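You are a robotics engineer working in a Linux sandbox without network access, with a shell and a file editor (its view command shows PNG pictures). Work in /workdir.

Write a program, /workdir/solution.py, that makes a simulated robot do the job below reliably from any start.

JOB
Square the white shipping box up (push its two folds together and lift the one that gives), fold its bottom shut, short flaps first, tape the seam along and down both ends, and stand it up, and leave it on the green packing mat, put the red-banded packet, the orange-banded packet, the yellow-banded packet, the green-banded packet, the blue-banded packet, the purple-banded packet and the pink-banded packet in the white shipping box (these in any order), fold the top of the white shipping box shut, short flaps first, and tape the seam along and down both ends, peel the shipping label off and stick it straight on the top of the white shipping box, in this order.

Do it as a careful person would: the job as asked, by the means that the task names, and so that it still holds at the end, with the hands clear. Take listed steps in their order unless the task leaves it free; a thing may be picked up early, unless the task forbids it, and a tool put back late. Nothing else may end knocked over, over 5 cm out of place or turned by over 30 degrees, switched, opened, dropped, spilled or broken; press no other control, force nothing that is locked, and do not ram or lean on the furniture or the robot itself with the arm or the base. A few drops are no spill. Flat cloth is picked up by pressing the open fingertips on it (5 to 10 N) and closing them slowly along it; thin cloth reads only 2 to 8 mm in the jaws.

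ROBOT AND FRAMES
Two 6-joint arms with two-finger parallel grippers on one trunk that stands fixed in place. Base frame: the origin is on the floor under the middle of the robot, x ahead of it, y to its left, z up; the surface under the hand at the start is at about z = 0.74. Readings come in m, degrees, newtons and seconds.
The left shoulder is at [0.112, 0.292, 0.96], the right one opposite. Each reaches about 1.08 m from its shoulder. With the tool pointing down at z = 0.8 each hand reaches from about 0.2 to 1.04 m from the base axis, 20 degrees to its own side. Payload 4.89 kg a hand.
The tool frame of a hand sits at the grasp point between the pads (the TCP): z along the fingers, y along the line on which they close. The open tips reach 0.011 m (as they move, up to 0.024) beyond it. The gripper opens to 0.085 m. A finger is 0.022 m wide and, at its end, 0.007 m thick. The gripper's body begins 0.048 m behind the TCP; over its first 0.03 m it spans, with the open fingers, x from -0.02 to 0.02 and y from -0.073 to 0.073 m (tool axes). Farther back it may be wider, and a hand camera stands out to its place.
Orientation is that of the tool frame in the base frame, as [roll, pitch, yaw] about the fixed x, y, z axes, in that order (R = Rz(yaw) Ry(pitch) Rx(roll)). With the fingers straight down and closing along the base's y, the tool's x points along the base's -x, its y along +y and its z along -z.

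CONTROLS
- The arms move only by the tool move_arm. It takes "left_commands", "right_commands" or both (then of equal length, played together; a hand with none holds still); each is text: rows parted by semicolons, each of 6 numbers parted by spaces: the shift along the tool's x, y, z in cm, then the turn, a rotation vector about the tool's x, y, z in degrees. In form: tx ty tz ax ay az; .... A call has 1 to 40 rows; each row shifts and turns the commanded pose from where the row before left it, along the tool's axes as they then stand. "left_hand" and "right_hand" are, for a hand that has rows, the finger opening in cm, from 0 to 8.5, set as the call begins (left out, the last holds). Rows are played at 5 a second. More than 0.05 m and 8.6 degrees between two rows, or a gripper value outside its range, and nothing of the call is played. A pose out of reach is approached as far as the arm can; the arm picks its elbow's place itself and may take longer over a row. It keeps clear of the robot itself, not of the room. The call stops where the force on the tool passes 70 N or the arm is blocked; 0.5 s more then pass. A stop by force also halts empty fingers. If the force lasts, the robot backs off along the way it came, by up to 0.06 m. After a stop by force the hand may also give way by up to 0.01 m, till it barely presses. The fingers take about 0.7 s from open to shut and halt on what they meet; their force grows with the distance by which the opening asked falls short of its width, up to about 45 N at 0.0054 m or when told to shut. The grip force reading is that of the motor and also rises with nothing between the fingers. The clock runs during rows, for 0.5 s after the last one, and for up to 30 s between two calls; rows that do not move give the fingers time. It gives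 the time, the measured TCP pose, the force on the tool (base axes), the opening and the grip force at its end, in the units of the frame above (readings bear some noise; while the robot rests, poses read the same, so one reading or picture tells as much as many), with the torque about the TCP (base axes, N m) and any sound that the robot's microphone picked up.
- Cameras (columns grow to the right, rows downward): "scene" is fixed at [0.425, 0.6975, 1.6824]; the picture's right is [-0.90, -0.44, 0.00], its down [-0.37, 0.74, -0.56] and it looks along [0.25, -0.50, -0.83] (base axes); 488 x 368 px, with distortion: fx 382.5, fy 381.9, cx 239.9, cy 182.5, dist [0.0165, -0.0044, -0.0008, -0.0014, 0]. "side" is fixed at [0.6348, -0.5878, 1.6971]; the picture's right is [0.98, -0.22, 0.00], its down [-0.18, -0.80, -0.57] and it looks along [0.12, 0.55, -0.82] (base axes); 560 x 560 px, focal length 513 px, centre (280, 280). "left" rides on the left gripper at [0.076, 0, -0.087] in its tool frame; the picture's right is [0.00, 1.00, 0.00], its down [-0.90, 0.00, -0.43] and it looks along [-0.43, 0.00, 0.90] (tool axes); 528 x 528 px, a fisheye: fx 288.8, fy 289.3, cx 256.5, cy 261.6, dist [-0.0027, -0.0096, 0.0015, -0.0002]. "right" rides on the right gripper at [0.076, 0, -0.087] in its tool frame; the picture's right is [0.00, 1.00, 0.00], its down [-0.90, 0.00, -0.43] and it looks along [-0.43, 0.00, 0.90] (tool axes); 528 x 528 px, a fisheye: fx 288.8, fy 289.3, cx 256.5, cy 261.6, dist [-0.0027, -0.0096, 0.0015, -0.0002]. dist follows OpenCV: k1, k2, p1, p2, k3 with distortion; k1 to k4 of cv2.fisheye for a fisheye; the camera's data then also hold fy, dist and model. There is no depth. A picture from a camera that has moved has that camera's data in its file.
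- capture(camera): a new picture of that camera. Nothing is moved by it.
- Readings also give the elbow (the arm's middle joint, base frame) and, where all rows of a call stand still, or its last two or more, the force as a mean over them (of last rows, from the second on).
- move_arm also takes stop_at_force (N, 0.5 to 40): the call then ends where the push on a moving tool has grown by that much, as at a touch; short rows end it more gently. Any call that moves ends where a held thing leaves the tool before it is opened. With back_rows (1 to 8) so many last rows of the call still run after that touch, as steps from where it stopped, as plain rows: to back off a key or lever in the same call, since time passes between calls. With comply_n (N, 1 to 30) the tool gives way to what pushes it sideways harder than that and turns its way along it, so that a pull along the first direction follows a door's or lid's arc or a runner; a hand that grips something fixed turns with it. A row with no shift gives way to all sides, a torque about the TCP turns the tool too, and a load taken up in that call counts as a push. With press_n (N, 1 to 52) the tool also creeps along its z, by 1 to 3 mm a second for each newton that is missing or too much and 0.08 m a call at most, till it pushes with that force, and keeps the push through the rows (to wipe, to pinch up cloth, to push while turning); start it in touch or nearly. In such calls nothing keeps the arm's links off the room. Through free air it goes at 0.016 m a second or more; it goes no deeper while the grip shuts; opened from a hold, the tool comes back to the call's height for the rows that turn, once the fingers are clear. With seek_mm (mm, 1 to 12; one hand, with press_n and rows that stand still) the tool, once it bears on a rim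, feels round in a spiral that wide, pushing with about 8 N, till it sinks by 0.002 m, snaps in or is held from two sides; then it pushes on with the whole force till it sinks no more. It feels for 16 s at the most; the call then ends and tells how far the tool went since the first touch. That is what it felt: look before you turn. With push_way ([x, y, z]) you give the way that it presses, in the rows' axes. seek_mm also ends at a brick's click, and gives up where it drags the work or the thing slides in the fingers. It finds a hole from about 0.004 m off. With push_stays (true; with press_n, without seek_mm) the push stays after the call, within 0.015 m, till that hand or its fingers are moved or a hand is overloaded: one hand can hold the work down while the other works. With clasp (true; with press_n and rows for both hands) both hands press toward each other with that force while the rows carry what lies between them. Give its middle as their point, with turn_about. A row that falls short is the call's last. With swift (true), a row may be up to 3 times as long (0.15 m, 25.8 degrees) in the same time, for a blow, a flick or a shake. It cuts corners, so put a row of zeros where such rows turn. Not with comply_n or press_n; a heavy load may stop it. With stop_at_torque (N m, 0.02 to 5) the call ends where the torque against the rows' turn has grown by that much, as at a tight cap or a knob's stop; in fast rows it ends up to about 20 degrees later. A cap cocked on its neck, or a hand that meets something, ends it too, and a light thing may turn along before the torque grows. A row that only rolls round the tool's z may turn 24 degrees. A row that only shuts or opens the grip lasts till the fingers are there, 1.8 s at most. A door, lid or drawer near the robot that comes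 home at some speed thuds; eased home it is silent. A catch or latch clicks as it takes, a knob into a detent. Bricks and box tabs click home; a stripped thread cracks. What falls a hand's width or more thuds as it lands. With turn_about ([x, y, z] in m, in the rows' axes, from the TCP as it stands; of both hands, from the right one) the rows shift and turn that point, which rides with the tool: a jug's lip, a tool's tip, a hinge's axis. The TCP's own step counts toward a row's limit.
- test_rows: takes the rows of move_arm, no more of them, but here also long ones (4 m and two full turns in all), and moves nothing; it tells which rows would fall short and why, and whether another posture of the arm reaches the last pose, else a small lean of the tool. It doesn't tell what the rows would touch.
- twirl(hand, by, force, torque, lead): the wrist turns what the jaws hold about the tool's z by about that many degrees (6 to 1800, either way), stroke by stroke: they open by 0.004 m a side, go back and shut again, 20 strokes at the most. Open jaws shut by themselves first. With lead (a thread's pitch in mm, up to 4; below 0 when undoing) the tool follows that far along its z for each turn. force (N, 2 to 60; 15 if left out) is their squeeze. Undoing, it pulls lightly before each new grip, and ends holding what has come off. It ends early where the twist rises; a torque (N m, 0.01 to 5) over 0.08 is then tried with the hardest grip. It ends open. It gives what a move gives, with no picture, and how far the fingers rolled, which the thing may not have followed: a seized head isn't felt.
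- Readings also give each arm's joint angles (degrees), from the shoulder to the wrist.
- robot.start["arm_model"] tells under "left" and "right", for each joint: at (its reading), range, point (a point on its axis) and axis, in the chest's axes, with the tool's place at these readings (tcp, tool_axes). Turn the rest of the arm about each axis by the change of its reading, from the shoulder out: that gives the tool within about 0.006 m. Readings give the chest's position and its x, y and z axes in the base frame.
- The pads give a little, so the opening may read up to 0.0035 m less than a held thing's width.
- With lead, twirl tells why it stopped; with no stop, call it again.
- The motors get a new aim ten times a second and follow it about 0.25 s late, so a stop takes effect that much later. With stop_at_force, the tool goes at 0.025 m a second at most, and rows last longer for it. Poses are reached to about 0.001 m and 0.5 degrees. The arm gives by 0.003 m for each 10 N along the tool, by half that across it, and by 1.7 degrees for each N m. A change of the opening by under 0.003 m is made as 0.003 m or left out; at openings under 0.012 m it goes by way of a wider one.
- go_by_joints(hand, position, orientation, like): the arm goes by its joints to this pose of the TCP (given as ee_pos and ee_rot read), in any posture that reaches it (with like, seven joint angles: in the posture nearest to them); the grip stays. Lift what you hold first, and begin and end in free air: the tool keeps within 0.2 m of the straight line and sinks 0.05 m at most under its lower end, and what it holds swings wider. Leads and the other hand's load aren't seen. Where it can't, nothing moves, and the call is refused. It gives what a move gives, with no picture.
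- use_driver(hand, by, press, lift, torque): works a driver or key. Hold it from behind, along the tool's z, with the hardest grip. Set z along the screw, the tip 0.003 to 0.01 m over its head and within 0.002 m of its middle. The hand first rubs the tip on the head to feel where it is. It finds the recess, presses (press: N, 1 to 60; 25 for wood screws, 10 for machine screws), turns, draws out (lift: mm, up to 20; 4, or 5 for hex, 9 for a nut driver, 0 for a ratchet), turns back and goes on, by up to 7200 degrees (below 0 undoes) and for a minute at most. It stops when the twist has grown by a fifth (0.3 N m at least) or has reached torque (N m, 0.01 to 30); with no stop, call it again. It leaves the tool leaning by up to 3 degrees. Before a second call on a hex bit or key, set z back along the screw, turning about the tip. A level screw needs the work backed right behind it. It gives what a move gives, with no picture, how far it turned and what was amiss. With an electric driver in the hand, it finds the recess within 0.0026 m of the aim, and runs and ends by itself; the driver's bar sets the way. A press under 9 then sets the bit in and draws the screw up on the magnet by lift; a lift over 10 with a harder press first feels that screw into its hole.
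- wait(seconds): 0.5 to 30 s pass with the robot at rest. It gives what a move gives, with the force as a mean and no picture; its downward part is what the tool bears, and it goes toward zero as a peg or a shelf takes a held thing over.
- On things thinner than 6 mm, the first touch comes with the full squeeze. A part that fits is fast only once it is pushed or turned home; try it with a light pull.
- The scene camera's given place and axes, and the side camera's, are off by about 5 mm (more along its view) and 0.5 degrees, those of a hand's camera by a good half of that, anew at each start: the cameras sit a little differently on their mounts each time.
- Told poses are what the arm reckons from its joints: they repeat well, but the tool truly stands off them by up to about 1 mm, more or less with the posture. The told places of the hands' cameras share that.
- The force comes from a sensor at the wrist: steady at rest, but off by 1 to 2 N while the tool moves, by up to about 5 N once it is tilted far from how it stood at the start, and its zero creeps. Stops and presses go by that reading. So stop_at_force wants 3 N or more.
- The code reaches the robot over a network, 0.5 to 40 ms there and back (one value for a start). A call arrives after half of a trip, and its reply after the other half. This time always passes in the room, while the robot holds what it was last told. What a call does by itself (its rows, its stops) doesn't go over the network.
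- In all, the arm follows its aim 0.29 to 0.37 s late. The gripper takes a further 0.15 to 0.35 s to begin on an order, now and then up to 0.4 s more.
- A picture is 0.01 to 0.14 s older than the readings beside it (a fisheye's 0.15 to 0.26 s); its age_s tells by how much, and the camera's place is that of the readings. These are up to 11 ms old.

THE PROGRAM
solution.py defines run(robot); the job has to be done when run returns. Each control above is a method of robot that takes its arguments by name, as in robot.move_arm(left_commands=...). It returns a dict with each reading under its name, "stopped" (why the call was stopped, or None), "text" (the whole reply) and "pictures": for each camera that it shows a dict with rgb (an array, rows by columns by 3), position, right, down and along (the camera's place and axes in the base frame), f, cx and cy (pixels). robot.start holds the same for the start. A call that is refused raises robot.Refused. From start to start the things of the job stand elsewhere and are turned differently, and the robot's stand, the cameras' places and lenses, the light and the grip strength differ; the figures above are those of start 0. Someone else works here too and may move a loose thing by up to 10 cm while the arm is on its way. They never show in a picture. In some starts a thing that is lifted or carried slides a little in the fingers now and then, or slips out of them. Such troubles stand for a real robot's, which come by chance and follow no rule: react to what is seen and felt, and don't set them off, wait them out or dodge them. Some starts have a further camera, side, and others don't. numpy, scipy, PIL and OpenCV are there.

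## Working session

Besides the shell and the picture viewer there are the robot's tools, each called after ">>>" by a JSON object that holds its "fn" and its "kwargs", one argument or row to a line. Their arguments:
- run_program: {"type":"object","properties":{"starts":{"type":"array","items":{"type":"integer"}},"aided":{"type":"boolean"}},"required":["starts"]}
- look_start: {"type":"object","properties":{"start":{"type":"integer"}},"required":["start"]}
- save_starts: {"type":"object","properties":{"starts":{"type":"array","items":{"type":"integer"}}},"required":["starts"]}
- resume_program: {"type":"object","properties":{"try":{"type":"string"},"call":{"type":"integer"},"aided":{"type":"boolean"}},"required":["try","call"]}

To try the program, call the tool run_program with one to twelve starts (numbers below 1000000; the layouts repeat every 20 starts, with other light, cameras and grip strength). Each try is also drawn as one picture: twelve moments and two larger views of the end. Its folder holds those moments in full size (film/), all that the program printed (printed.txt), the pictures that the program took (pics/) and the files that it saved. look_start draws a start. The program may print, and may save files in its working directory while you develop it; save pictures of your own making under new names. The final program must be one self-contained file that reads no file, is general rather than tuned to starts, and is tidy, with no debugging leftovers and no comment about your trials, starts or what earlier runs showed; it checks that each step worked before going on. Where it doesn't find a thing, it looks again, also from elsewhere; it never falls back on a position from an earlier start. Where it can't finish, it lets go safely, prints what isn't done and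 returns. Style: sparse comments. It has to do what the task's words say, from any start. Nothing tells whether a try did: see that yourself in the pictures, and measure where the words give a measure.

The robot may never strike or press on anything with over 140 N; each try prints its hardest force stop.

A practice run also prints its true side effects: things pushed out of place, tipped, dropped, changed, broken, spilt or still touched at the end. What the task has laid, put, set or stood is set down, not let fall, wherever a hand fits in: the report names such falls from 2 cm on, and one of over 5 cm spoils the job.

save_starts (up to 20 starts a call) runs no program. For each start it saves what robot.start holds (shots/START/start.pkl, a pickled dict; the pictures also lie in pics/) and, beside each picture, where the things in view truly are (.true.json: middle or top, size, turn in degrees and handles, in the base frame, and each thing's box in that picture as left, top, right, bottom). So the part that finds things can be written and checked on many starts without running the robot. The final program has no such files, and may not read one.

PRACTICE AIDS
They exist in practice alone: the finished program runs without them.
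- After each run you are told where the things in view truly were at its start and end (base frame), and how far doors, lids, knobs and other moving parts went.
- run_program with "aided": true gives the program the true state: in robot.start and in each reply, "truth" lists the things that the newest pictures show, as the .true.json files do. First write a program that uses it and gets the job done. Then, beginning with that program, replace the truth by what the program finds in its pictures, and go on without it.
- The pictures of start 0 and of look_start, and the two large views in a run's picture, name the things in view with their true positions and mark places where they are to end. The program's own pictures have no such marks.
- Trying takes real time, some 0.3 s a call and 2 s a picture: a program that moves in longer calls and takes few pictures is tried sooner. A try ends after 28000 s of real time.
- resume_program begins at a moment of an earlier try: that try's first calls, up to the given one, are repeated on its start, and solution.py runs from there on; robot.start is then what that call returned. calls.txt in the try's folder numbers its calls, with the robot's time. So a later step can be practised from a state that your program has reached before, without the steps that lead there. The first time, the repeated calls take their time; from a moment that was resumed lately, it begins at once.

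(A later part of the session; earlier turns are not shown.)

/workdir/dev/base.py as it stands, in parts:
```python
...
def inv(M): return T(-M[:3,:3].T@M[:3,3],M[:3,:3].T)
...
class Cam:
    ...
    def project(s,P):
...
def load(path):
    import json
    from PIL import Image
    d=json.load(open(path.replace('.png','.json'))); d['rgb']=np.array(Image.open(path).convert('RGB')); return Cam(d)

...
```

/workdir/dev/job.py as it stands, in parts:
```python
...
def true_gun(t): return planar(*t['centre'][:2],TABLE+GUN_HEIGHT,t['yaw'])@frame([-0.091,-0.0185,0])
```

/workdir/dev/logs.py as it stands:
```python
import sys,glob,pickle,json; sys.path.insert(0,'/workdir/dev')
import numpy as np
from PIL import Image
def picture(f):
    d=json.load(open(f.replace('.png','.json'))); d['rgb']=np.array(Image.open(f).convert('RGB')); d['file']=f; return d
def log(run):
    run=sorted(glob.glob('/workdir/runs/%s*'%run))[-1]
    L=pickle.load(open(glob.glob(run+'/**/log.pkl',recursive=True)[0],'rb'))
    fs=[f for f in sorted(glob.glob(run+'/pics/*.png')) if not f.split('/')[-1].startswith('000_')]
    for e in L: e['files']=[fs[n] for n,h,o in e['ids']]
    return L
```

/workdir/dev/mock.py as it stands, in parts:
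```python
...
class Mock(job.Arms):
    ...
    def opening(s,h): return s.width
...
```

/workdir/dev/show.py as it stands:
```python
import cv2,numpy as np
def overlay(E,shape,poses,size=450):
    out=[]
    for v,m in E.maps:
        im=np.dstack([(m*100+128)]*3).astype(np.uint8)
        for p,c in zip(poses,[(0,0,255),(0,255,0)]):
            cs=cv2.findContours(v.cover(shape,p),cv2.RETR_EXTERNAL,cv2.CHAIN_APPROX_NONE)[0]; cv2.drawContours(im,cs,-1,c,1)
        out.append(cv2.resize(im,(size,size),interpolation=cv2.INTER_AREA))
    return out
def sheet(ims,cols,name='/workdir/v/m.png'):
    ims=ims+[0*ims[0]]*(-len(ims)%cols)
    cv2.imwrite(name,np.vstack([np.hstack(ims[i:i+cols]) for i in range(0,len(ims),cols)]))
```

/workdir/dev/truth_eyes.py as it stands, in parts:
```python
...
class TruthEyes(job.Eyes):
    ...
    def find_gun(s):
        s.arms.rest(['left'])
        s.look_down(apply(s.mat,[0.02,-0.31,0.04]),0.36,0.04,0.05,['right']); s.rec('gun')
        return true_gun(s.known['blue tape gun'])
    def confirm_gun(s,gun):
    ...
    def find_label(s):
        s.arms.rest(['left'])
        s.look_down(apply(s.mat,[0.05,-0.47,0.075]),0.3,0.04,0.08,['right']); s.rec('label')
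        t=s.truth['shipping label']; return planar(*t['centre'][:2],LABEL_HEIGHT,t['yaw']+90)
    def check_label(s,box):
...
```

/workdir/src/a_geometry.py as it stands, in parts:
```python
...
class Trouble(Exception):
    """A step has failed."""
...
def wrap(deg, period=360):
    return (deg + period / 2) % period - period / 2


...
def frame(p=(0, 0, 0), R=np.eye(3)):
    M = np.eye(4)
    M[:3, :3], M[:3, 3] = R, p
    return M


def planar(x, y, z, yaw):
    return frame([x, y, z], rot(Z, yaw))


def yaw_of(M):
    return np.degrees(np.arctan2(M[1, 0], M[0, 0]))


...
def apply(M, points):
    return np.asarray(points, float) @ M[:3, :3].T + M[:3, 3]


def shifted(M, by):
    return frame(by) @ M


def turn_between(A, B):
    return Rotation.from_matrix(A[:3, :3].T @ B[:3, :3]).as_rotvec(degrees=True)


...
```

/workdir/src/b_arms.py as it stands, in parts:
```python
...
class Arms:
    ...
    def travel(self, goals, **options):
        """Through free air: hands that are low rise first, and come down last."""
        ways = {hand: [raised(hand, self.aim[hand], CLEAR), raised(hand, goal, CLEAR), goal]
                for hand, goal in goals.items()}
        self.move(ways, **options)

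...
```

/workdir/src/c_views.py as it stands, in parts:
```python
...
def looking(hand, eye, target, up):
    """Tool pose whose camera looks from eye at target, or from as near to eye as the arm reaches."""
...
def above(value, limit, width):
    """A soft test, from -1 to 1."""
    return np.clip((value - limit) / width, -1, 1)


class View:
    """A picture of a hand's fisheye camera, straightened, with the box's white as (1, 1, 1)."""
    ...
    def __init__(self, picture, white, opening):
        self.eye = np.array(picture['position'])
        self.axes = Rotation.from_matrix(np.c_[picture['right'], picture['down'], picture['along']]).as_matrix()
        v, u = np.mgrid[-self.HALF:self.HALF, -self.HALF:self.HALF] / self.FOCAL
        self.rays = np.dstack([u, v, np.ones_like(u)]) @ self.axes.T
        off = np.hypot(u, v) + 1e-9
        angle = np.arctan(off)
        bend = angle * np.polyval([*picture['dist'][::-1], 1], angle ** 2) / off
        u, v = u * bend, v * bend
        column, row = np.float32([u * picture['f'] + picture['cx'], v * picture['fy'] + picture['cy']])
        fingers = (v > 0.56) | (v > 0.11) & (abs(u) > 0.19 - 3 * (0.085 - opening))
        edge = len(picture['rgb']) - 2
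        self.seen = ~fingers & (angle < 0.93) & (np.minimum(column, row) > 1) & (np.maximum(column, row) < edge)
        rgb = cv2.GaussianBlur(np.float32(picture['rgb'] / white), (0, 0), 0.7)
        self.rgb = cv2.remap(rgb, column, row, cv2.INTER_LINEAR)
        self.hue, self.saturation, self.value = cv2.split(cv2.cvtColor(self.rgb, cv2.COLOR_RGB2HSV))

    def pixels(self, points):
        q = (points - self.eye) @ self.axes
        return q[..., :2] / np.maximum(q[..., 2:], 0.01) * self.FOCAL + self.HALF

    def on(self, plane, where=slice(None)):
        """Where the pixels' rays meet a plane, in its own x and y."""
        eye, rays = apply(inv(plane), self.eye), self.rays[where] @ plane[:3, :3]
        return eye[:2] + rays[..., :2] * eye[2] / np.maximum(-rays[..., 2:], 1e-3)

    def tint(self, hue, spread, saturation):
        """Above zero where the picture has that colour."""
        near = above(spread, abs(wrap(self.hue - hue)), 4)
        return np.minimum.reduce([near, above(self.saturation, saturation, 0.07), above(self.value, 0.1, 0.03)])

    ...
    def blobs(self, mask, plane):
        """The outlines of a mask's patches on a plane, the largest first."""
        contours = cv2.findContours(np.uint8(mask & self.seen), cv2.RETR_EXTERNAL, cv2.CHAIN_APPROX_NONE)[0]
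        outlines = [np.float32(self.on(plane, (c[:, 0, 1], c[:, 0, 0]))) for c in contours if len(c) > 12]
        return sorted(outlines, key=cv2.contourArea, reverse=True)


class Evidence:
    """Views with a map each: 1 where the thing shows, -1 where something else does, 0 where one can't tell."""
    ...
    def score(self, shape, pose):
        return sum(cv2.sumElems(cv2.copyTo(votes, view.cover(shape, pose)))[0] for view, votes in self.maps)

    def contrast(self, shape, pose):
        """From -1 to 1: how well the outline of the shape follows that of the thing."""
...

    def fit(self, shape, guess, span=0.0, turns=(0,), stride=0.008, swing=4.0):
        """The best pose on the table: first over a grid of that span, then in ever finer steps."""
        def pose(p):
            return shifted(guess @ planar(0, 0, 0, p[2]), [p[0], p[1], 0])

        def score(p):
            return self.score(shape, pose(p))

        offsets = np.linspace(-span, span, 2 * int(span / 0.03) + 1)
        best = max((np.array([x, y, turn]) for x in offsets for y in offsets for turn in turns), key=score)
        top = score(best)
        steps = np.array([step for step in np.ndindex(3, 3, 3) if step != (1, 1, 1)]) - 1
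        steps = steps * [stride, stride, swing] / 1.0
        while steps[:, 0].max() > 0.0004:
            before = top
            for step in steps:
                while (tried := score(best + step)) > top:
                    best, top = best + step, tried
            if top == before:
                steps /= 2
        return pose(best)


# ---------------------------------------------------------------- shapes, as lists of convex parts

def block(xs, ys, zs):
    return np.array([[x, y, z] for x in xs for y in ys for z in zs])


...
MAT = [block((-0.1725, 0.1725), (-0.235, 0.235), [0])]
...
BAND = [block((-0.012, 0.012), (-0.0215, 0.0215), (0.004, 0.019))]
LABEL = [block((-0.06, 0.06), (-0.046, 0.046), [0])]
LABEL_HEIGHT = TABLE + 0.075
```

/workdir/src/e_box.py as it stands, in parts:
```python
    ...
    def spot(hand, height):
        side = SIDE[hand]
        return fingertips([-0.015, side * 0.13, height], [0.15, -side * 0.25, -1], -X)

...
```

```bash
cd /workdir && cat > /tmp/g.py <<'E'
import sys,time; sys.path.insert(0,'/workdir/dev')
from logs import *
from job import *
for st in range(20):
  T={}
  for f in glob.glob(f'/workdir/shots/{st}/pics/*.true.json'):
      for t in json.load(open(f))['things']: T[t['name']]=t
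  t=T['white shipping box']; F=planar(*t['centre'][:2],TABLE,t['yaw']+90)@frame([0,-0.085,0]); M=planar(*T['green packing mat']['top'][:2],TABLE,0); o=''
  for h in SIDE:
    pic=picture(f'/workdir/shots/{st}/pics/000_{h}.png'); v=View(pic,np.ones(3),0.085)
    m=np.all(abs(v.on(F))<[.12,.2],-1)&v.seen
    if m.sum()<500: o+=' | none'; continue
    w=np.median(v.rgb[m],0); v=View(pic,w,0.085)
    g=np.all(abs(v.on(M))<[.165,.23],-1)&v.seen&~np.all(abs(v.on(F))<[.145,.225],-1)
    wd=np.all(abs(v.on(M))<[.17,.6],-1)&v.seen&~np.all(abs(v.on(M))<[.2,.25],-1)&(abs(v.hue-30)<15)
    q=lambda a,m: np.median(a[m]) if m.sum()>100 else np.nan
    o+=' | %s box %.2f mat %.0f %.2f %.2f wood %.0f %.2f %.2f'%(w.astype(int),np.percentile(v.saturation[m],90),q(v.hue,g),q(v.saturation,g),q(v.value,g),q(v.hue,wd),q(v.saturation,wd),q(v.value,wd))
  print(st,o)
E
python3 /tmp/g.py
```

```text
0  | none | [230 211 184] box 0.01 mat 150 0.31 0.48 wood 30 0.43 0.69
1  | [200 193 171] box 0.01 mat 150 0.33 0.49 wood 30 0.43 0.65 | [221 209 183] box 0.01 mat 149 0.31 0.50 wood 30 0.42 0.68
2  | [196 183 166] box 0.01 mat 150 0.33 0.46 wood 30 0.43 0.62 | [192 188 174] box 0.01 mat 149 0.31 0.46 wood 31 0.42 0.70
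3  | [178 174 163] box 0.01 mat 152 0.33 0.45 wood 30 0.44 0.63 | [178 177 167] box 0.01 mat 152 0.32 0.45 wood 30 0.43 0.69
4  | [173 167 151] box 0.01 mat 151 0.33 0.49 wood 30 0.42 0.62 | [227 219 196] box 0.01 mat 151 0.31 0.50 wood 30 0.44 0.72
5  | [199 197 184] box 0.01 mat 152 0.34 0.46 wood 30 0.42 0.61 | [190 196 188] box 0.01 mat 154 0.34 0.47 wood 30 0.41 0.65
6  | [203 195 179] box 0.01 mat 150 0.33 0.49 wood 30 0.42 0.62 | [198 188 170] box 0.01 mat 150 0.33 0.50 wood 31 0.45 0.71
7  | [201 194 180] box 0.01 mat 152 0.31 0.45 wood 30 0.43 0.60 | [182 181 167] box 0.01 mat 153 0.32 0.47 wood 30 0.43 0.72
8  | [184 184 166] box 0.01 mat 148 0.32 0.48 wood 29 0.46 0.72 | [195 188 170] box 0.01 mat 150 0.31 0.47 wood 30 0.44 0.67
9  | [229 225 203] box 0.02 mat 144 0.30 0.45 wood 30 0.43 0.61 | [178 171 153] box 0.03 mat 150 0.33 0.45 wood 31 0.43 0.61
10  | [179 171 155] box 0.02 mat 146 0.33 0.58 wood 29 0.47 0.74 | [149 149 137] box 0.02 mat 151 0.33 0.46 wood 30 0.44 0.75
11  | [211 206 188] box 0.01 mat nan nan nan wood 30 0.44 0.56 | [214 204 182] box 0.01 mat 148 0.31 0.44 wood 31 0.45 0.64
12  | [178 173 161] box 0.01 mat 152 0.33 0.46 wood 30 0.44 0.62 | [199 193 177] box 0.01 mat 151 0.31 0.46 wood 30 0.43 0.68
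13  | [254 235 207] box 0.04 mat 140 0.24 0.49 wood 25 0.48 0.68 | [225 220 211] box 0.01 mat 153 0.31 0.49 wood 30 0.42 0.68
14  | [169 169 158] box 0.01 mat 151 0.35 0.48 wood 30 0.45 0.60 | [169 164 149] box 0.01 mat 148 0.32 0.45 wood 31 0.46 0.69
15  | [190 183 170] box 0.01 mat 151 0.33 0.46 wood 30 0.43 0.61 | [176 174 165] box 0.01 mat 151 0.32 0.48 wood 29 0.42 0.69
16  | [201 199 185] box 0.01 mat 152 0.32 0.47 wood 30 0.44 0.62 | [205 189 165] box 0.01 mat 151 0.31 0.49 wood 31 0.44 0.69
17  | [207 196 178] box 0.01 mat nan nan nan wood 30 0.42 0.71 | [181 166 147] box 0.01 mat 149 0.30 0.51 wood 30 0.45 0.67
18  | [174 169 154] box 0.01 mat 151 0.34 0.50 wood 31 0.45 0.63 | [221 218 202] box 0.01 mat 151 0.32 0.49 wood 30 0.43 0.68
19  | [223 212 195] box 0.01 mat 75 0.21 0.55 wood 30 0.44 0.64 | [209 196 184] box 0.01 mat 151 0.31 0.50 wood 30 0.43 0.73
```

```bash
cd /workdir && python3 - <<'E'
p='src/c_views.py'; s=open(p).read()
a=s.index("        fingers = (v > 0.56)"); b=s.index("        edge = len(")
s=s[:a]+"""        beside_tips = abs(u) - 4.2 * opening
        fingers = v > np.interp(beside_tips, [-0.17, -0.12, 0.13, 0.22], [0.55, 0.09, 0.09, 0.27])
"""+s[b:]
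a=s.index("    def fit(self, shape"); b=s.index("# ---------------------------------------------------------------- shapes")
s=s[:a]+'''    def fit(self, shape, guess, span=0.0, turns=(0,), axis=Z):
        """The best pose, sliding across the guess's axis and turning about it: over a grid, then in ever finer steps."""
        def pose(p):
            return guess @ frame(p[0] * X + p[1] * np.cross(axis, X), rot(axis, p[2]))

        def merit(p):
            return self.score(shape, pose(p)) - 8000 * np.hypot(p[0], p[1])

        offsets = np.linspace(-span, span, 2 * int(span / 0.03) + 1)
        best = max((np.array([x, y, turn]) for x in offsets for y in offsets for turn in turns), key=merit)
        top = merit(best)
        steps = (np.array([step for step in np.ndindex(3, 3, 3) if step != (1, 1, 1)]) - 1) * [0.008, 0.008, 4]
        while steps[:, 0].max() > 0.0004:
            before = top
            for step in steps:
                while (tried := merit(best + step)) > top:
                    best, top = best + step, tried
            if top == before:
                steps /= 2
        return pose(best)


def white_of(picture):
    """The colour of the flat box in the middle of a picture; the table's wood stands in for overexposed channels."""
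    middle = picture['rgb'][194:334, 194:334].reshape(-1, 3)
    white = np.median(middle[middle.sum(1) >= np.percentile(middle.sum(1), 70)], axis=0)
    colours = np.float32(picture['rgb']).reshape(-1, 3)
    wood = colours[colours[:, 0] > 1.5 * colours[:, 2] + 10]
    if white.max() > 248 and len(wood):
        by_wood = np.median(wood, axis=0) / [0.66, 0.519, 0.375]
        white = np.where(white > 248, np.maximum(white, by_wood * white[2] / by_wood[2]), white)
    return white


'''+s[b:]
s=s.replace("LABEL = [block","""HUB = np.array([0.1275, 0.028, 0.025])
HUB_DISC = np.array([0.0355 * rot(Z, turn)[0] for turn in range(0, 360, 10)])
HANDLE = block((-0.059, 0.068), (-0.0105, 0.0105), (-0.014, 0.015)) - HUB
LABEL = [block""")
open(p,'w').write(s)
E
cat > src/d_eyes.py <<'E'
# ---------------------------------------------------------------- finding things

# Hue, its spread and the least saturation of each packet's band.
BANDS = {'red': (2, 12, 0.45), 'orange': (26, 10, 0.6), 'yellow': (52, 12, 0.45), 'green': (143, 25, 0.42),
         'blue': (217, 20, 0.35), 'purple': (268, 22, 0.27), 'pink': (330, 17, 0.2)}
ELSEWHERE = [(0, 0), (-0.1, 0.08), (0.1, -0.08), (-0.1, -0.12), (0.08, 0.12)]


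def pale(view):
    return above(0.19, view.saturation, 0.07) * (view.value > 0.17)


def gun_blue(view):
    return view.tint(218, 22, 0.24)


class Eyes:
    def __init__(self, arms):
        self.arms = arms
        self.white = {}
        self.mat = None

    def views(self, hands):
        views = []
        for hand in hands:
            picture = self.arms.robot.capture(camera=hand)['pictures'][hand]
            if self.mat is None:
                self.white[hand] = white_of(picture)
            views.append(View(picture, self.white[hand], self.arms.opening(hand)))
        return views

    def look_down(self, target, height, spread=0.22, back=0.03, hands=SIDE):
        """The cameras on the target, each from its own side."""
        self.arms.travel({hand: looking(hand, target + [-back, SIDE[hand] * spread, height],
                                        target - SIDE[hand] * 0.2 * spread * Y, SIDE[hand] * Y) for hand in hands},
                         grip=0.085, still=3)
        return self.views(hands)

    def search(self, what, find, target, *stance, **options):
        """Look at the target, then round it, till find gives an answer."""
        for x, y in ELSEWHERE:
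            found = find(self.look_down(target + [x, y, 0], *stance, **options))
            if found is not None:
                return found
        raise Trouble('%s is nowhere to be seen' % what)

    def on_table(self, view):
        return np.all(abs(view.on(self.mat)) < [0.178, 0.62], axis=-1)

    def box_evidence(self, views):
        """The floor and the leaflet are pale too, so pale counts only with the table behind it."""
        return Evidence(views, lambda view: np.minimum(pale(view), self.on_table(view)))

    def find_mat(self):
        middle = planar(0.77, 0, TABLE, 0)

        def judge(view):
            near = np.all(abs(view.on(middle)) < [0.35, 0.5], axis=-1)
            return near * (np.maximum(view.tint(150, 25, 0.2), 0) - np.maximum(view.tint(30, 20, 0.25), 0))

        def find(views):
            evidence = Evidence(views, judge)
            mat = evidence.fit(MAT, middle, 0.18)
            return planar(*mat[:3, 3], 0) if evidence.contrast(MAT, mat) > 0.5 else None

        self.mat = self.search('the mat', find, middle[:3, 3], 0.48, back=0.08)

    def find_box(self, options):
        """Of the shapes that the box may have, each with a guess at its pose, the one that it has, and its pose."""
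        def find(views):
            evidence = self.box_evidence(views)
            fits = [(shape, evidence.fit(shape, guess, 0.12, (0, -25, 25))) for shape, guess in options]
            shape, pose = max(fits, key=lambda fit: evidence.score(*fit) + 150 * (fit is fits[0]))
            return (shape, pose) if evidence.contrast(shape, pose) > 0.45 else None

        for _ in range(2):
            top = apply(options[0][1], np.vstack(options[0][0]))[:, 2].max()
            target = np.append(options[0][1][:2, 3], top)
            shape, pose = self.search('the box', find, target, np.interp(top - TABLE, [0, 0.19], [0.42, 0.29]))
            if shape is options[0][0] and gap(pose, options[0][1])[0] < 0.05:
                break
            options = [(shape, pose)] + [option for option in options if option[0] is not shape]
        return shape, pose

    def confirm_box(self, shape, box, hands=SIDE):
        distance, turn = gap(box, self.box_evidence(self.views(hands)).fit(shape, box, 0.06))
        if distance > 0.013 or turn > 6:
            raise Trouble('the box has moved')

    def tape_is_whole(self, box):
        views = self.look_down(box[:3, 3] + 0.03 * Z, 0.2, 0.32)
        for view, side in zip(views, SIDE.values()):
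            seam = [[0, side * y, LID] for y in np.arange(0, 0.127, 0.006)]
            end = [[0, side * HALF_L, LID - down] for down in np.arange(0.008, 0.043, 0.006)]
            column, row = np.clip(view.pixels(apply(box, seam + end)).T.round().astype(int), 0, 2 * View.HALF - 1)
            if view.tint(30, 20, 0.2)[row, column].min() < 0:
                return False
        return True

    def gun_in(self, views):
        plane = planar(*self.mat[:2, 3], TABLE + GUN_HEIGHT + HUB[2], 0)
        evidence = Evidence(views, gun_blue)
        for outline in views[0].blobs(gun_blue(views[0]) > 0, plane)[:4]:
            centre, radius = cv2.minEnclosingCircle(outline)
            if 0.03 < radius < 0.043 and cv2.contourArea(outline) > 0.0028:
                hub = evidence.fit([HUB_DISC, HANDLE], plane @ frame([*centre, 0]), turns=range(-180, 180, 6))
                if evidence.contrast([HANDLE], hub) > 0.4:
                    return hub @ frame(-HUB)
        return None

    def find_gun(self):
        self.arms.rest(['left'])
        return self.search('the tape gun', self.gun_in, apply(self.mat, [0.02, -0.31, 0.04]), 0.36, 0.04, 0.05, ['right'])

    def gun_below(self):
        return self.gun_in(self.views(['right']))

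    def hold_on_gun(self, held):
        """The tool's pose on the gun, which may have sagged or slid between the fingers."""
        evidence = Evidence(self.views(['right']), gun_blue)
        tool_pose = self.arms.pose('right')
        hub = evidence.fit([HUB_DISC], tool_pose @ inv(held) @ frame(HUB), 0.03, (-10, 0, 10), Y)
        if evidence.contrast([HUB_DISC], hub) < 0.5:
            raise Trouble('the tape gun is not in the hand as it should be')
        return frame(HUB) @ inv(hub) @ tool_pose

    @staticmethod
    def band_in(view, name, height, allowed):
        """The pose of the packet with that band, lying at that height and at a place that is allowed."""
        evidence = Evidence([view], lambda view: view.tint(*BANDS[name]))
        for outline in view.blobs(evidence.maps[0][1] > 0, planar(0, 0, height + 0.015, 0))[:6]:
            centre = outline.mean(axis=0)
            if 0.00035 < cv2.contourArea(outline) < 0.003 and allowed(np.append(centre, height)):
                return evidence.fit(BAND, planar(*centre, height, 0), turns=range(-90, 90, 10))
        return None

    def packets_in(self, view, names, box):
        def outside(place):
            toward_eye = [place + s * (view.eye - place) for s in np.linspace(0, 0.4, 30)]
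            hidden = np.all(abs(apply(inv(box), toward_eye)) < [HALF_W + 0.006, HALF_L + 0.006, OPEN_END], axis=1)
            return not hidden.any() and np.all(abs(place - self.mat[:3, 3] - 0.08 * X) < [0.3, 0.75, 1])

        poses = {name: self.band_in(view, name, TABLE, outside) for name in names}
        return {name: pose for name, pose in poses.items() if pose is not None}

    def find_packets(self, names, box):
        found = {}
        for x, y in ELSEWHERE + [(-0.05, -0.25), (0.08, -0.3)]:
            view, = self.look_down(apply(self.mat, [0.03 + x, 0.37 + y, 0]), 0.44, 0.02, 0.06, ['left'])
            found.update(self.packets_in(view, [name for name in names if name not in found], box))
            if len(found) == len(names):
                break
        return found

    def packet_below(self, name, box):
        return self.packets_in(self.views(['left'])[0], [name], box).get(name)

    def packets_inside(self, box):
        def inside(place):
            return np.all(abs(apply(inv(box), place)[:2]) < [HALF_W, HALF_L])

        view, = self.look_down(box[:3, 3], 0.33, 0.02, 0.0, ['left'])
        poses = {name: self.band_in(view, name, box[2, 3] + FLOOR, inside) for name in BANDS}
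        return {name: pose for name, pose in poses.items() if pose is not None}

    def label_in(self, views):
        """The label on its feeder, with x pointing away from its free end."""
        def paper(view):
            bright = np.minimum(above(0.16, view.saturation, 0.06), above(view.value, 0.62, 0.15))
            return cv2.morphologyEx(bright, cv2.MORPH_CLOSE, np.ones((9, 9), np.uint8))

        plane = planar(*self.mat[:2, 3], LABEL_HEIGHT, 0)
        evidence = Evidence(views, paper)
        for outline in views[0].blobs(evidence.maps[0][1] > 0, plane)[:8]:
            centre, size, _ = cv2.minAreaRect(outline)
            if np.all(abs(np.sort(size) - [0.096, 0.122]) < 0.018):
                label = evidence.fit(LABEL, plane @ frame([*centre, 0]), turns=range(-80, 81, 8))
                if evidence.contrast(LABEL, label) > 0.5:
                    return label
        return None

    def find_label(self):
        self.arms.rest(['left'])
        return self.search('the label', self.label_in, apply(self.mat, [0.05, -0.47, 0.075]), 0.3, 0.04, 0.08, ['right'])

    def label_below(self):
        return self.label_in(self.views(['right']))

    def label_is_on(self, spot):
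        """Whether the label's print shows there."""
        view, = self.look_down(spot[:3, 3], 0.22, 0.04, 0.05, ['left'])
        inside = np.all(abs(view.on(spot)) < [0.055, 0.04], axis=-1)
        return np.mean(view.value[inside] < 0.7 * np.median(view.value[inside])) > 0.04


E
cat > /tmp/v.py <<'E'
import sys,time; sys.path.insert(0,'/workdir/dev')
from logs import *
from job import *
from show import *
L=log('038')
class A:
    def rest(s,h): pass
class Off(Eyes):
    def views(s,h=None):
        V=[]
        for f,(n,h,o) in zip(s.e['files'],s.e['ids']):
            p=picture(f)
            if s.mat is None: s.white[h]=white_of(p)
            V.append(View(p,s.white[h],o))
        return V
    def look_down(s,*a,**k): return s.views()
E=Off(A()); d=lambda p,q,per=360: None if p is None else (((p-q)[:2,3]*1000).round(1).tolist(),round(wrap(yaw_of(p)-yaw_of(q),per),1))
tp=lambda t: planar(*t['centre'][:2],TABLE,t['yaw'])
for i,e in enumerate(L):
    E.e=e; k=e['kind']; t=time.time(); o=None
    if k=='survey': E.find_mat(); o=d(E.mat,e['mat'])
    if k=='box': s,p=E.find_box(e['cands']); o=s is e['shape'],d(p,e['pose']); box=e['pose']
    if k=='confirm': o=d(E.box_evidence(E.views()).fit(e['shape'],e['pose'],0.06),e['pose']),d(E.box_evidence(E.views()).fit(e['shape'],shifted(e['pose'],[0.02,0,0]),0.06),e['pose']),d(E.box_evidence(E.views()).fit(e['shape'],shifted(e['pose'],[-0.02,0,0]),0.06),e['pose'])
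    if k in('gun','gun2'): o=d(E.gun_in(E.views()),true_gun(e['truth']['blue tape gun']))
    if k=='packets': o={n:d(p,tp(e['truth'][n+'-banded packet']),180) for n,p in E.packets_in(E.views()[0],BANDS,box).items()}
    if k=='packet': o=d(E.packet_below(e['name'].split('-')[0],box),tp(e['truth'][e['name']]),180)
    if k=='into': o={n:d(p,tp(e['truth'][n+'-banded packet']),180) for n,p in E.packets_inside(box).items()}
    if k=='label': o=d(E.label_in(E.views()),tp(e['truth']['shipping label']),90)
    if k=='tape': o=E.tape_is_whole(box)
    print(i,k,str(o).replace('np.float64',''),'%.1f'%(time.time()-t))
E
python3 /tmp/v.py
```

```text
0 survey ([-2.5, 2.0], (0.0)) 0.4
1 confirm (([-3.0, -2.0], (0.0)), ([-3.0, -2.0], (0.0)), ([-3.0, -2.0], (0.0))) 0.7
2 box (True, ([1.5, -0.5], (1.5))) 0.5
3 confirm (([8.5, -2.0], (1.5)), ([8.5, -2.0], (1.5)), ([8.5, -2.0], (1.5))) 0.8
4 box (True, ([-3.0, -0.5], (0.0))) 0.5
5 confirm (([15.5, -2.5], (-0.2)), ([15.5, -2.5], (-0.2)), ([-22.0, -2.0], (-1.0))) 0.7
6 box (True, ([-1.0, 0.0], (-0.2))) 0.5
7 confirm (([-2.5, 0.5], (0.5)), ([-2.5, 0.5], (0.5)), ([-3.0, 1.0], (0.5))) 0.8
8 box (True, ([-0.5, -1.0], (0.0))) 0.6
9 confirm (([0.0, 1.5], (1.2)), ([0.0, 1.3], (1.2)), ([0.0, 1.7], (1.2))) 0.8
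10 box (True, ([2.1, -3.9], (0.5))) 0.6
11 confirm (([0.4, -1.1], (-1.2)), ([0.6, -1.1], (-1.5)), ([0.5, -0.7], (-1.5))) 0.9
12 box (True, ([1.9, -1.8], (-0.5))) 0.6
13 gun ([0.8, 1.7], (-0.8)) 0.1
14 gun2 ([0.1, 2.7], (-0.5)) 0.1
15 confirm (([-3.9, -1.1], (-0.8)), ([-4.0, -1.1], (-0.8)), ([-3.0, -1.8], (-1.0))) 0.5
16 box (True, ([-2.8, 1.8], (0.0))) 0.4
17 tape True 0.1
18 confirm (([-0.7, 0.7], (0.8)), ([-0.9, 1.0], (0.8)), ([-0.2, -0.0], (0.8))) 0.9
19 box (True, ([0.5, -2.0], (1.5))) 0.6
20 confirm (([-0.5, -2.0], (0.8)), ([-0.5, -2.0], (0.8)), ([-1.0, -2.0], (0.8))) 0.9
21 box (True, ([-2.5, -1.0], (0.8))) 0.6
22 confirm (([-3.0, -2.0], (0.5)), ([-3.0, -2.0], (0.5)), ([-3.0, -2.0], (0.5))) 0.7
23 box (True, ([0.0, 0.0], (1.5))) 0.6
24 confirm (([-1.0, 2.0], (0.5)), ([-1.0, 2.0], (0.5)), ([-1.0, 2.0], (0.5))) 1.0
25 box (True, ([1.5, -0.5], (1.0))) 0.7
26 packets {'orange': ([-4.1, 0.9], (2.0)), 'yellow': ([-3.3, 3.4], (9.8)), 'green': ([-7.7, 5.2], (20.2)), 'blue': ([-3.0, 0.6], (7.0)), 'purple': ([-4.4, 0.6], (-7.0)), 'pink': ([-3.3, 1.6], (-13.2))} 0.4
27 packet ([3.8, -1.3], (11.5)) 0.1
28 packet ([1.5, -3.7], (10.0)) 0.1
29 packet ([4.6, 1.9], (-8.0)) 0.1
30 packet ([0.2, -4.5], (9.0)) 0.1
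31 packet ([-1.7, -1.8], (0.0)) 0.1
32 packet ([-0.1, -1.5], (-0.5)) 0.1
33 packet ([1.4, -0.8], (-16.5)) 0.1
34 into {'red': ([-5.7, 0.1], (-1.0)), 'orange': ([-0.1, 2.6], (-14.2)), 'yellow': ([-1.4, -0.8], (10.0)), 'green': ([-7.7, 0.8], (-20.0)), 'blue': ([-1.7, 2.8], (5.0)), 'purple': ([-7.7, 0.0], (13.0)), 'pink': ([-5.8, 3.7], (0.0))} 0.4
35 box (True, ([1.0, -0.5], (1.2))) 0.4
36 confirm (([-2.5, 1.0], (1.0)), ([-2.5, 1.0], (1.0)), ([-3.0, 1.0], (1.0))) 0.9
37 box (True, ([1.0, -0.5], (0.0))) 0.6
38 confirm (([-1.0, 1.0], (0.8)), ([-1.0, 1.0], (0.8)), ([-1.0, 1.0], (0.8))) 0.9
39 box (True, ([2.1, -2.5], (-0.5))) 0.6
40 confirm (([-1.4, 0.0], (-1.0)), ([0.2, -0.7], (-1.2)), ([-1.6, 0.0], (-0.8))) 0.9
41 box (True, ([2.1, -2.8], (-0.8))) 0.6
42 gun ([1.0, 1.6], (-1.0)) 0.1
43 gun2 ([0.0, 3.2], (-1.0)) 0.1
44 confirm (([-1.8, -2.5], (-0.8)), ([-1.9, -2.1], (-0.8)), ([-1.6, -2.1], (-0.8))) 0.5
45 box (True, ([1.8, -2.9], (0.5))) 0.4
46 tape False 0.1
47 confirm (([-1.1, -0.4], (1.0)), ([-0.9, -0.4], (1.0)), ([-1.6, 0.0], (1.0))) 1.0
48 box (True, ([-1.5, -1.0], (1.5))) 0.7
49 label ([1.8, -0.3], (0.0)) 0.1
50 labelled None 0.0
```

```bash
cd /workdir && cat > /tmp/p.py <<'E'
exec(open('/tmp/v.py').read().split('for i,e in enumerate(L)')[0])
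E.e=L[0]; E.find_mat(); ims=[]
for e in L:
    if e['kind']=='packet':
        E.e=e; v=E.views()[0]; P=tp(e['truth'][e['name']])
        x,y=np.meshgrid(np.linspace(-.065,.065,440),np.linspace(-.045,.045,304))
        px=v.pixels(apply(P,np.dstack([x,y,0*x+0.018]))).astype(np.float32)
        im=np.clip(cv2.remap(v.rgb,px[...,0],px[...,1],cv2.INTER_CUBIC)*210,0,255).astype(np.uint8)[...,::-1].copy()
        k=440/.13
        for a,b in((.047,.0215),(.012,.0215)): cv2.rectangle(im,(int(220-a*k),int(152-b*k)),(int(220+a*k),int(152+b*k)),(255,255,0),1)
        ims.append(im); print(apply(inv(P),v.eye).round(3))
sheet(ims,4)
E
python3 /tmp/p.py
```

```text
[ 0.078 -0.001  0.214]
[ 0.078 -0.001  0.215]
[ 0.078 -0.001  0.215]
[ 0.078 -0.     0.215]
[-0.078 -0.     0.215]
[-0.079 -0.     0.216]
[-0.078  0.001  0.216]
```

View /workdir/v/m.png

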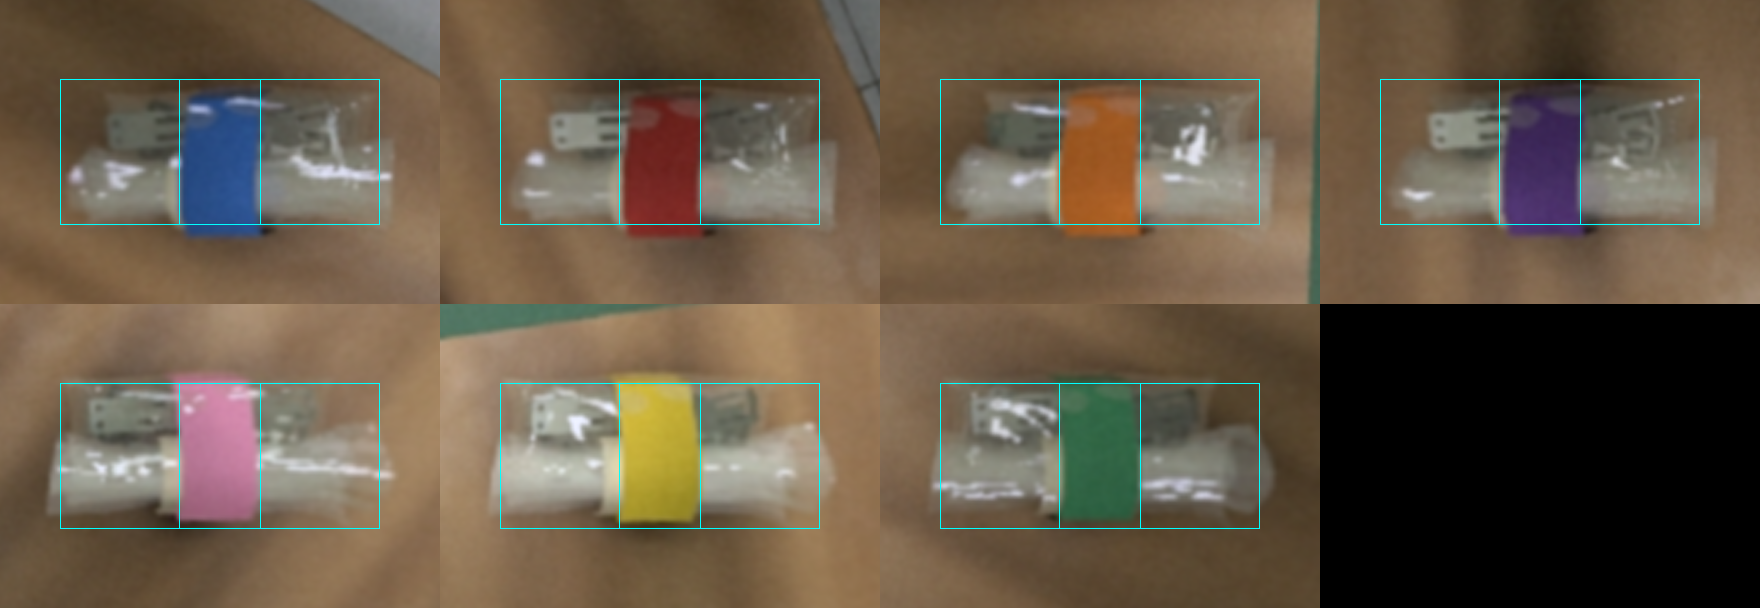

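```bash
cd /workdir && cat > /tmp/k.py <<'E'
import sys,time; sys.path.insert(0,'/workdir/dev')
from logs import *
from job import *
from base import Cam
ims=[]
for st in range(20):
    f=f'/workdir/shots/{st}/pics/000_left.png'; pic=picture(f); c=Cam(pic)
    S=pickle.load(open(f'/workdir/shots/{st}/start.pkl','rb'))
    P=frame(S['left_ee_pos'],Rotation.from_euler('xyz',S['left_ee_rot'],degrees=True).as_matrix())
    C=inv(P)@frame(c.p,c.R)
    E=[]
    for t in json.load(open(f.replace('.png','.true.json')))['things']:
        if 'packet' in t['name'] and 'box' in t:
            uv=c.project(apply(planar(*t['centre'],t['yaw']),block((-.047,.047),(-.0215,.0215),(-.01,.01))))
            E.append(np.reshape(t['box'],(2,2)).mean(0)-(uv.min(0)+uv.max(0))/2)
    tips=c.project(apply(P,[[0.011,-0.0427,0.011],[0.011,0.0427,0.011]]))
    print(st,(C[:3,3]*1000).round(1),turn_between(CAMERA,C).round(2),round(pic['f'],1),pic['cx'],pic['cy'],'err px',np.mean(E,0).round(1),np.std(E,0).round(1),tips.round(1).tolist())
    if st<10:
        row=[]
        for u,v in tips:
            im=cv2.resize(cv2.getRectSubPix(pic['rgb'],(45,45),(u,v+8)),None,fx=4,fy=4,interpolation=cv2.INTER_CUBIC)[...,::-1].copy(); cv2.circle(im,(90,58),2,(0,0,255),-1); ims.append(im)
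from show import sheet
sheet(ims,10)
E
python3 /tmp/k.py
```

```text
0 [ 77.4  -0.1 -86.9] [-0.01  0.04  0.04] 288.8 256.5 261.6 err px [-2.1 -0.5] [0.9 0.9] [[156.2, 303.5], [356.9, 303.3]]
1 [ 77.4  -0.2 -87.2] [ 0.05 -0.07  0.06] 288.8 256.5 261.6 err px [-0.1 -2.2] [3.6 2.7] [[157.2, 303.4], [357.5, 303.2]]
2 [ 77.5   0.  -87.4] [-0.01 -0.09 -0.07] 288.8 256.5 261.6 err px [ 2.7 -2. ] [1.5 1.5] [[156.9, 302.8], [356.9, 303.1]]
3 [ 77.3  -0.2 -87. ] [ 0.03 -0.04  0.01] 288.8 256.5 261.6 err px [ 0.4 -1.3] [1.7 1.1] [[156.9, 303.3], [357.6, 303.2]]
4 [ 77.2  -0.2 -87.1] [-0.01  0.1  -0.05] 288.8 256.5 261.6 err px [ 2.8 -0.8] [3.7 0.8] [[156.0, 302.6], [356.7, 302.8]]
5 [ 77.7  -0.1 -86.8] [-0.05 -0.01 -0.03] 288.8 256.5 261.6 err px [-0.2  0.9] [2.3 1.9] [[156.4, 303.9], [357.0, 304.0]]
6 [ 77.6  -0.1 -86.9] [-0.   -0.07 -0.08] 288.8 256.5 261.6 err px [-0.4 -0.4] [1.6 1.5] [[156.7, 303.7], [357.3, 304.0]]
7 [ 77.4  -0.1 -87.1] [0.14 0.02 0.06] 288.8 256.5 261.6 err px [ 1.4 -2.6] [1.3 1.1] [[156.4, 304.0], [356.9, 303.8]]
8 [ 77.3  -0.1 -86.9] [-0.02  0.06 -0.02] 288.8 256.5 261.6 err px [-3.2 -1.4] [2.3 0.6] [[156.0, 303.2], [356.8, 303.2]]
9 [ 77.7  -0.2 -86.8] [-0.03 -0.03  0.04] 288.8 256.5 261.6 err px [-0.2 -1.2] [0.9 1.3] [[156.9, 304.1], [357.5, 303.9]]
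10 [ 77.5  -0.5 -87. ] [-0.02 -0.   -0.05] 288.8 256.5 261.6 err px [-1.7 -0.3] [1. 1.] [[157.3, 303.4], [357.8, 303.5]]
11 [ 77.4  -0.1 -86.9] [-0.    0.1   0.05] 288.8 256.5 261.6 err px [ 0.1 -1.2] [1.2 1.3] [[155.9, 303.6], [356.6, 303.3]]
12 [ 77.4  -0.1 -87. ] [-0.04 -0.01 -0.11] 288.8 256.5 261.6 err px [-0.7 -1.1] [1.4 1.2] [[156.4, 302.9], [357.0, 303.3]]
13 [ 77.4  -0.1 -86.9] [0.02 0.11 0.  ] 288.8 256.5 261.6 err px [ 1.3 -2.4] [0.7 0.9] [[155.8, 303.6], [356.5, 303.5]]
14 [ 77.4   0.  -87.1] [ 0.02 -0.05  0.12] 288.8 256.5 261.6 err px [-0.2  0.1] [1.5 1.7] [[156.5, 303.4], [357.0, 303.0]]
15 [ 77.3  -0.4 -87. ] [ 0.03  0.06 -0.11] 288.8 256.5 261.6 err px [ 1.2 -2.2] [2.6 1.8] [[156.7, 303.1], [357.3, 303.4]]
16 [ 77.5  -0.3 -86.7] [-0.07  0.03 -0.01] 288.8 256.5 261.6 err px [-2.5 -1.1] [3.  1.2] [[156.6, 303.6], [357.4, 303.6]]
17 [ 77.6  -0.2 -86.9] [-0.06  0.02 -0.03] 288.8 256.5 261.6 err px [ 1.6 -4.4] [3.6 2.6] [[156.5, 303.6], [357.1, 303.6]]
18 [ 77.5  -0.1 -86.9] [-0.02  0.01 -0.  ] 288.8 256.5 261.6 err px [ 1.9 -1.3] [1.2 1.1] [[156.3, 303.6], [357.0, 303.6]]
19 [ 77.3  -0.4 -86.8] [ 0.03 -0.05 -0.1 ] 288.8 256.5 261.6 err px [ 0.8 -4. ] [1.2 1.6] [[157.1, 303.4], [358.0, 303.7]]
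```

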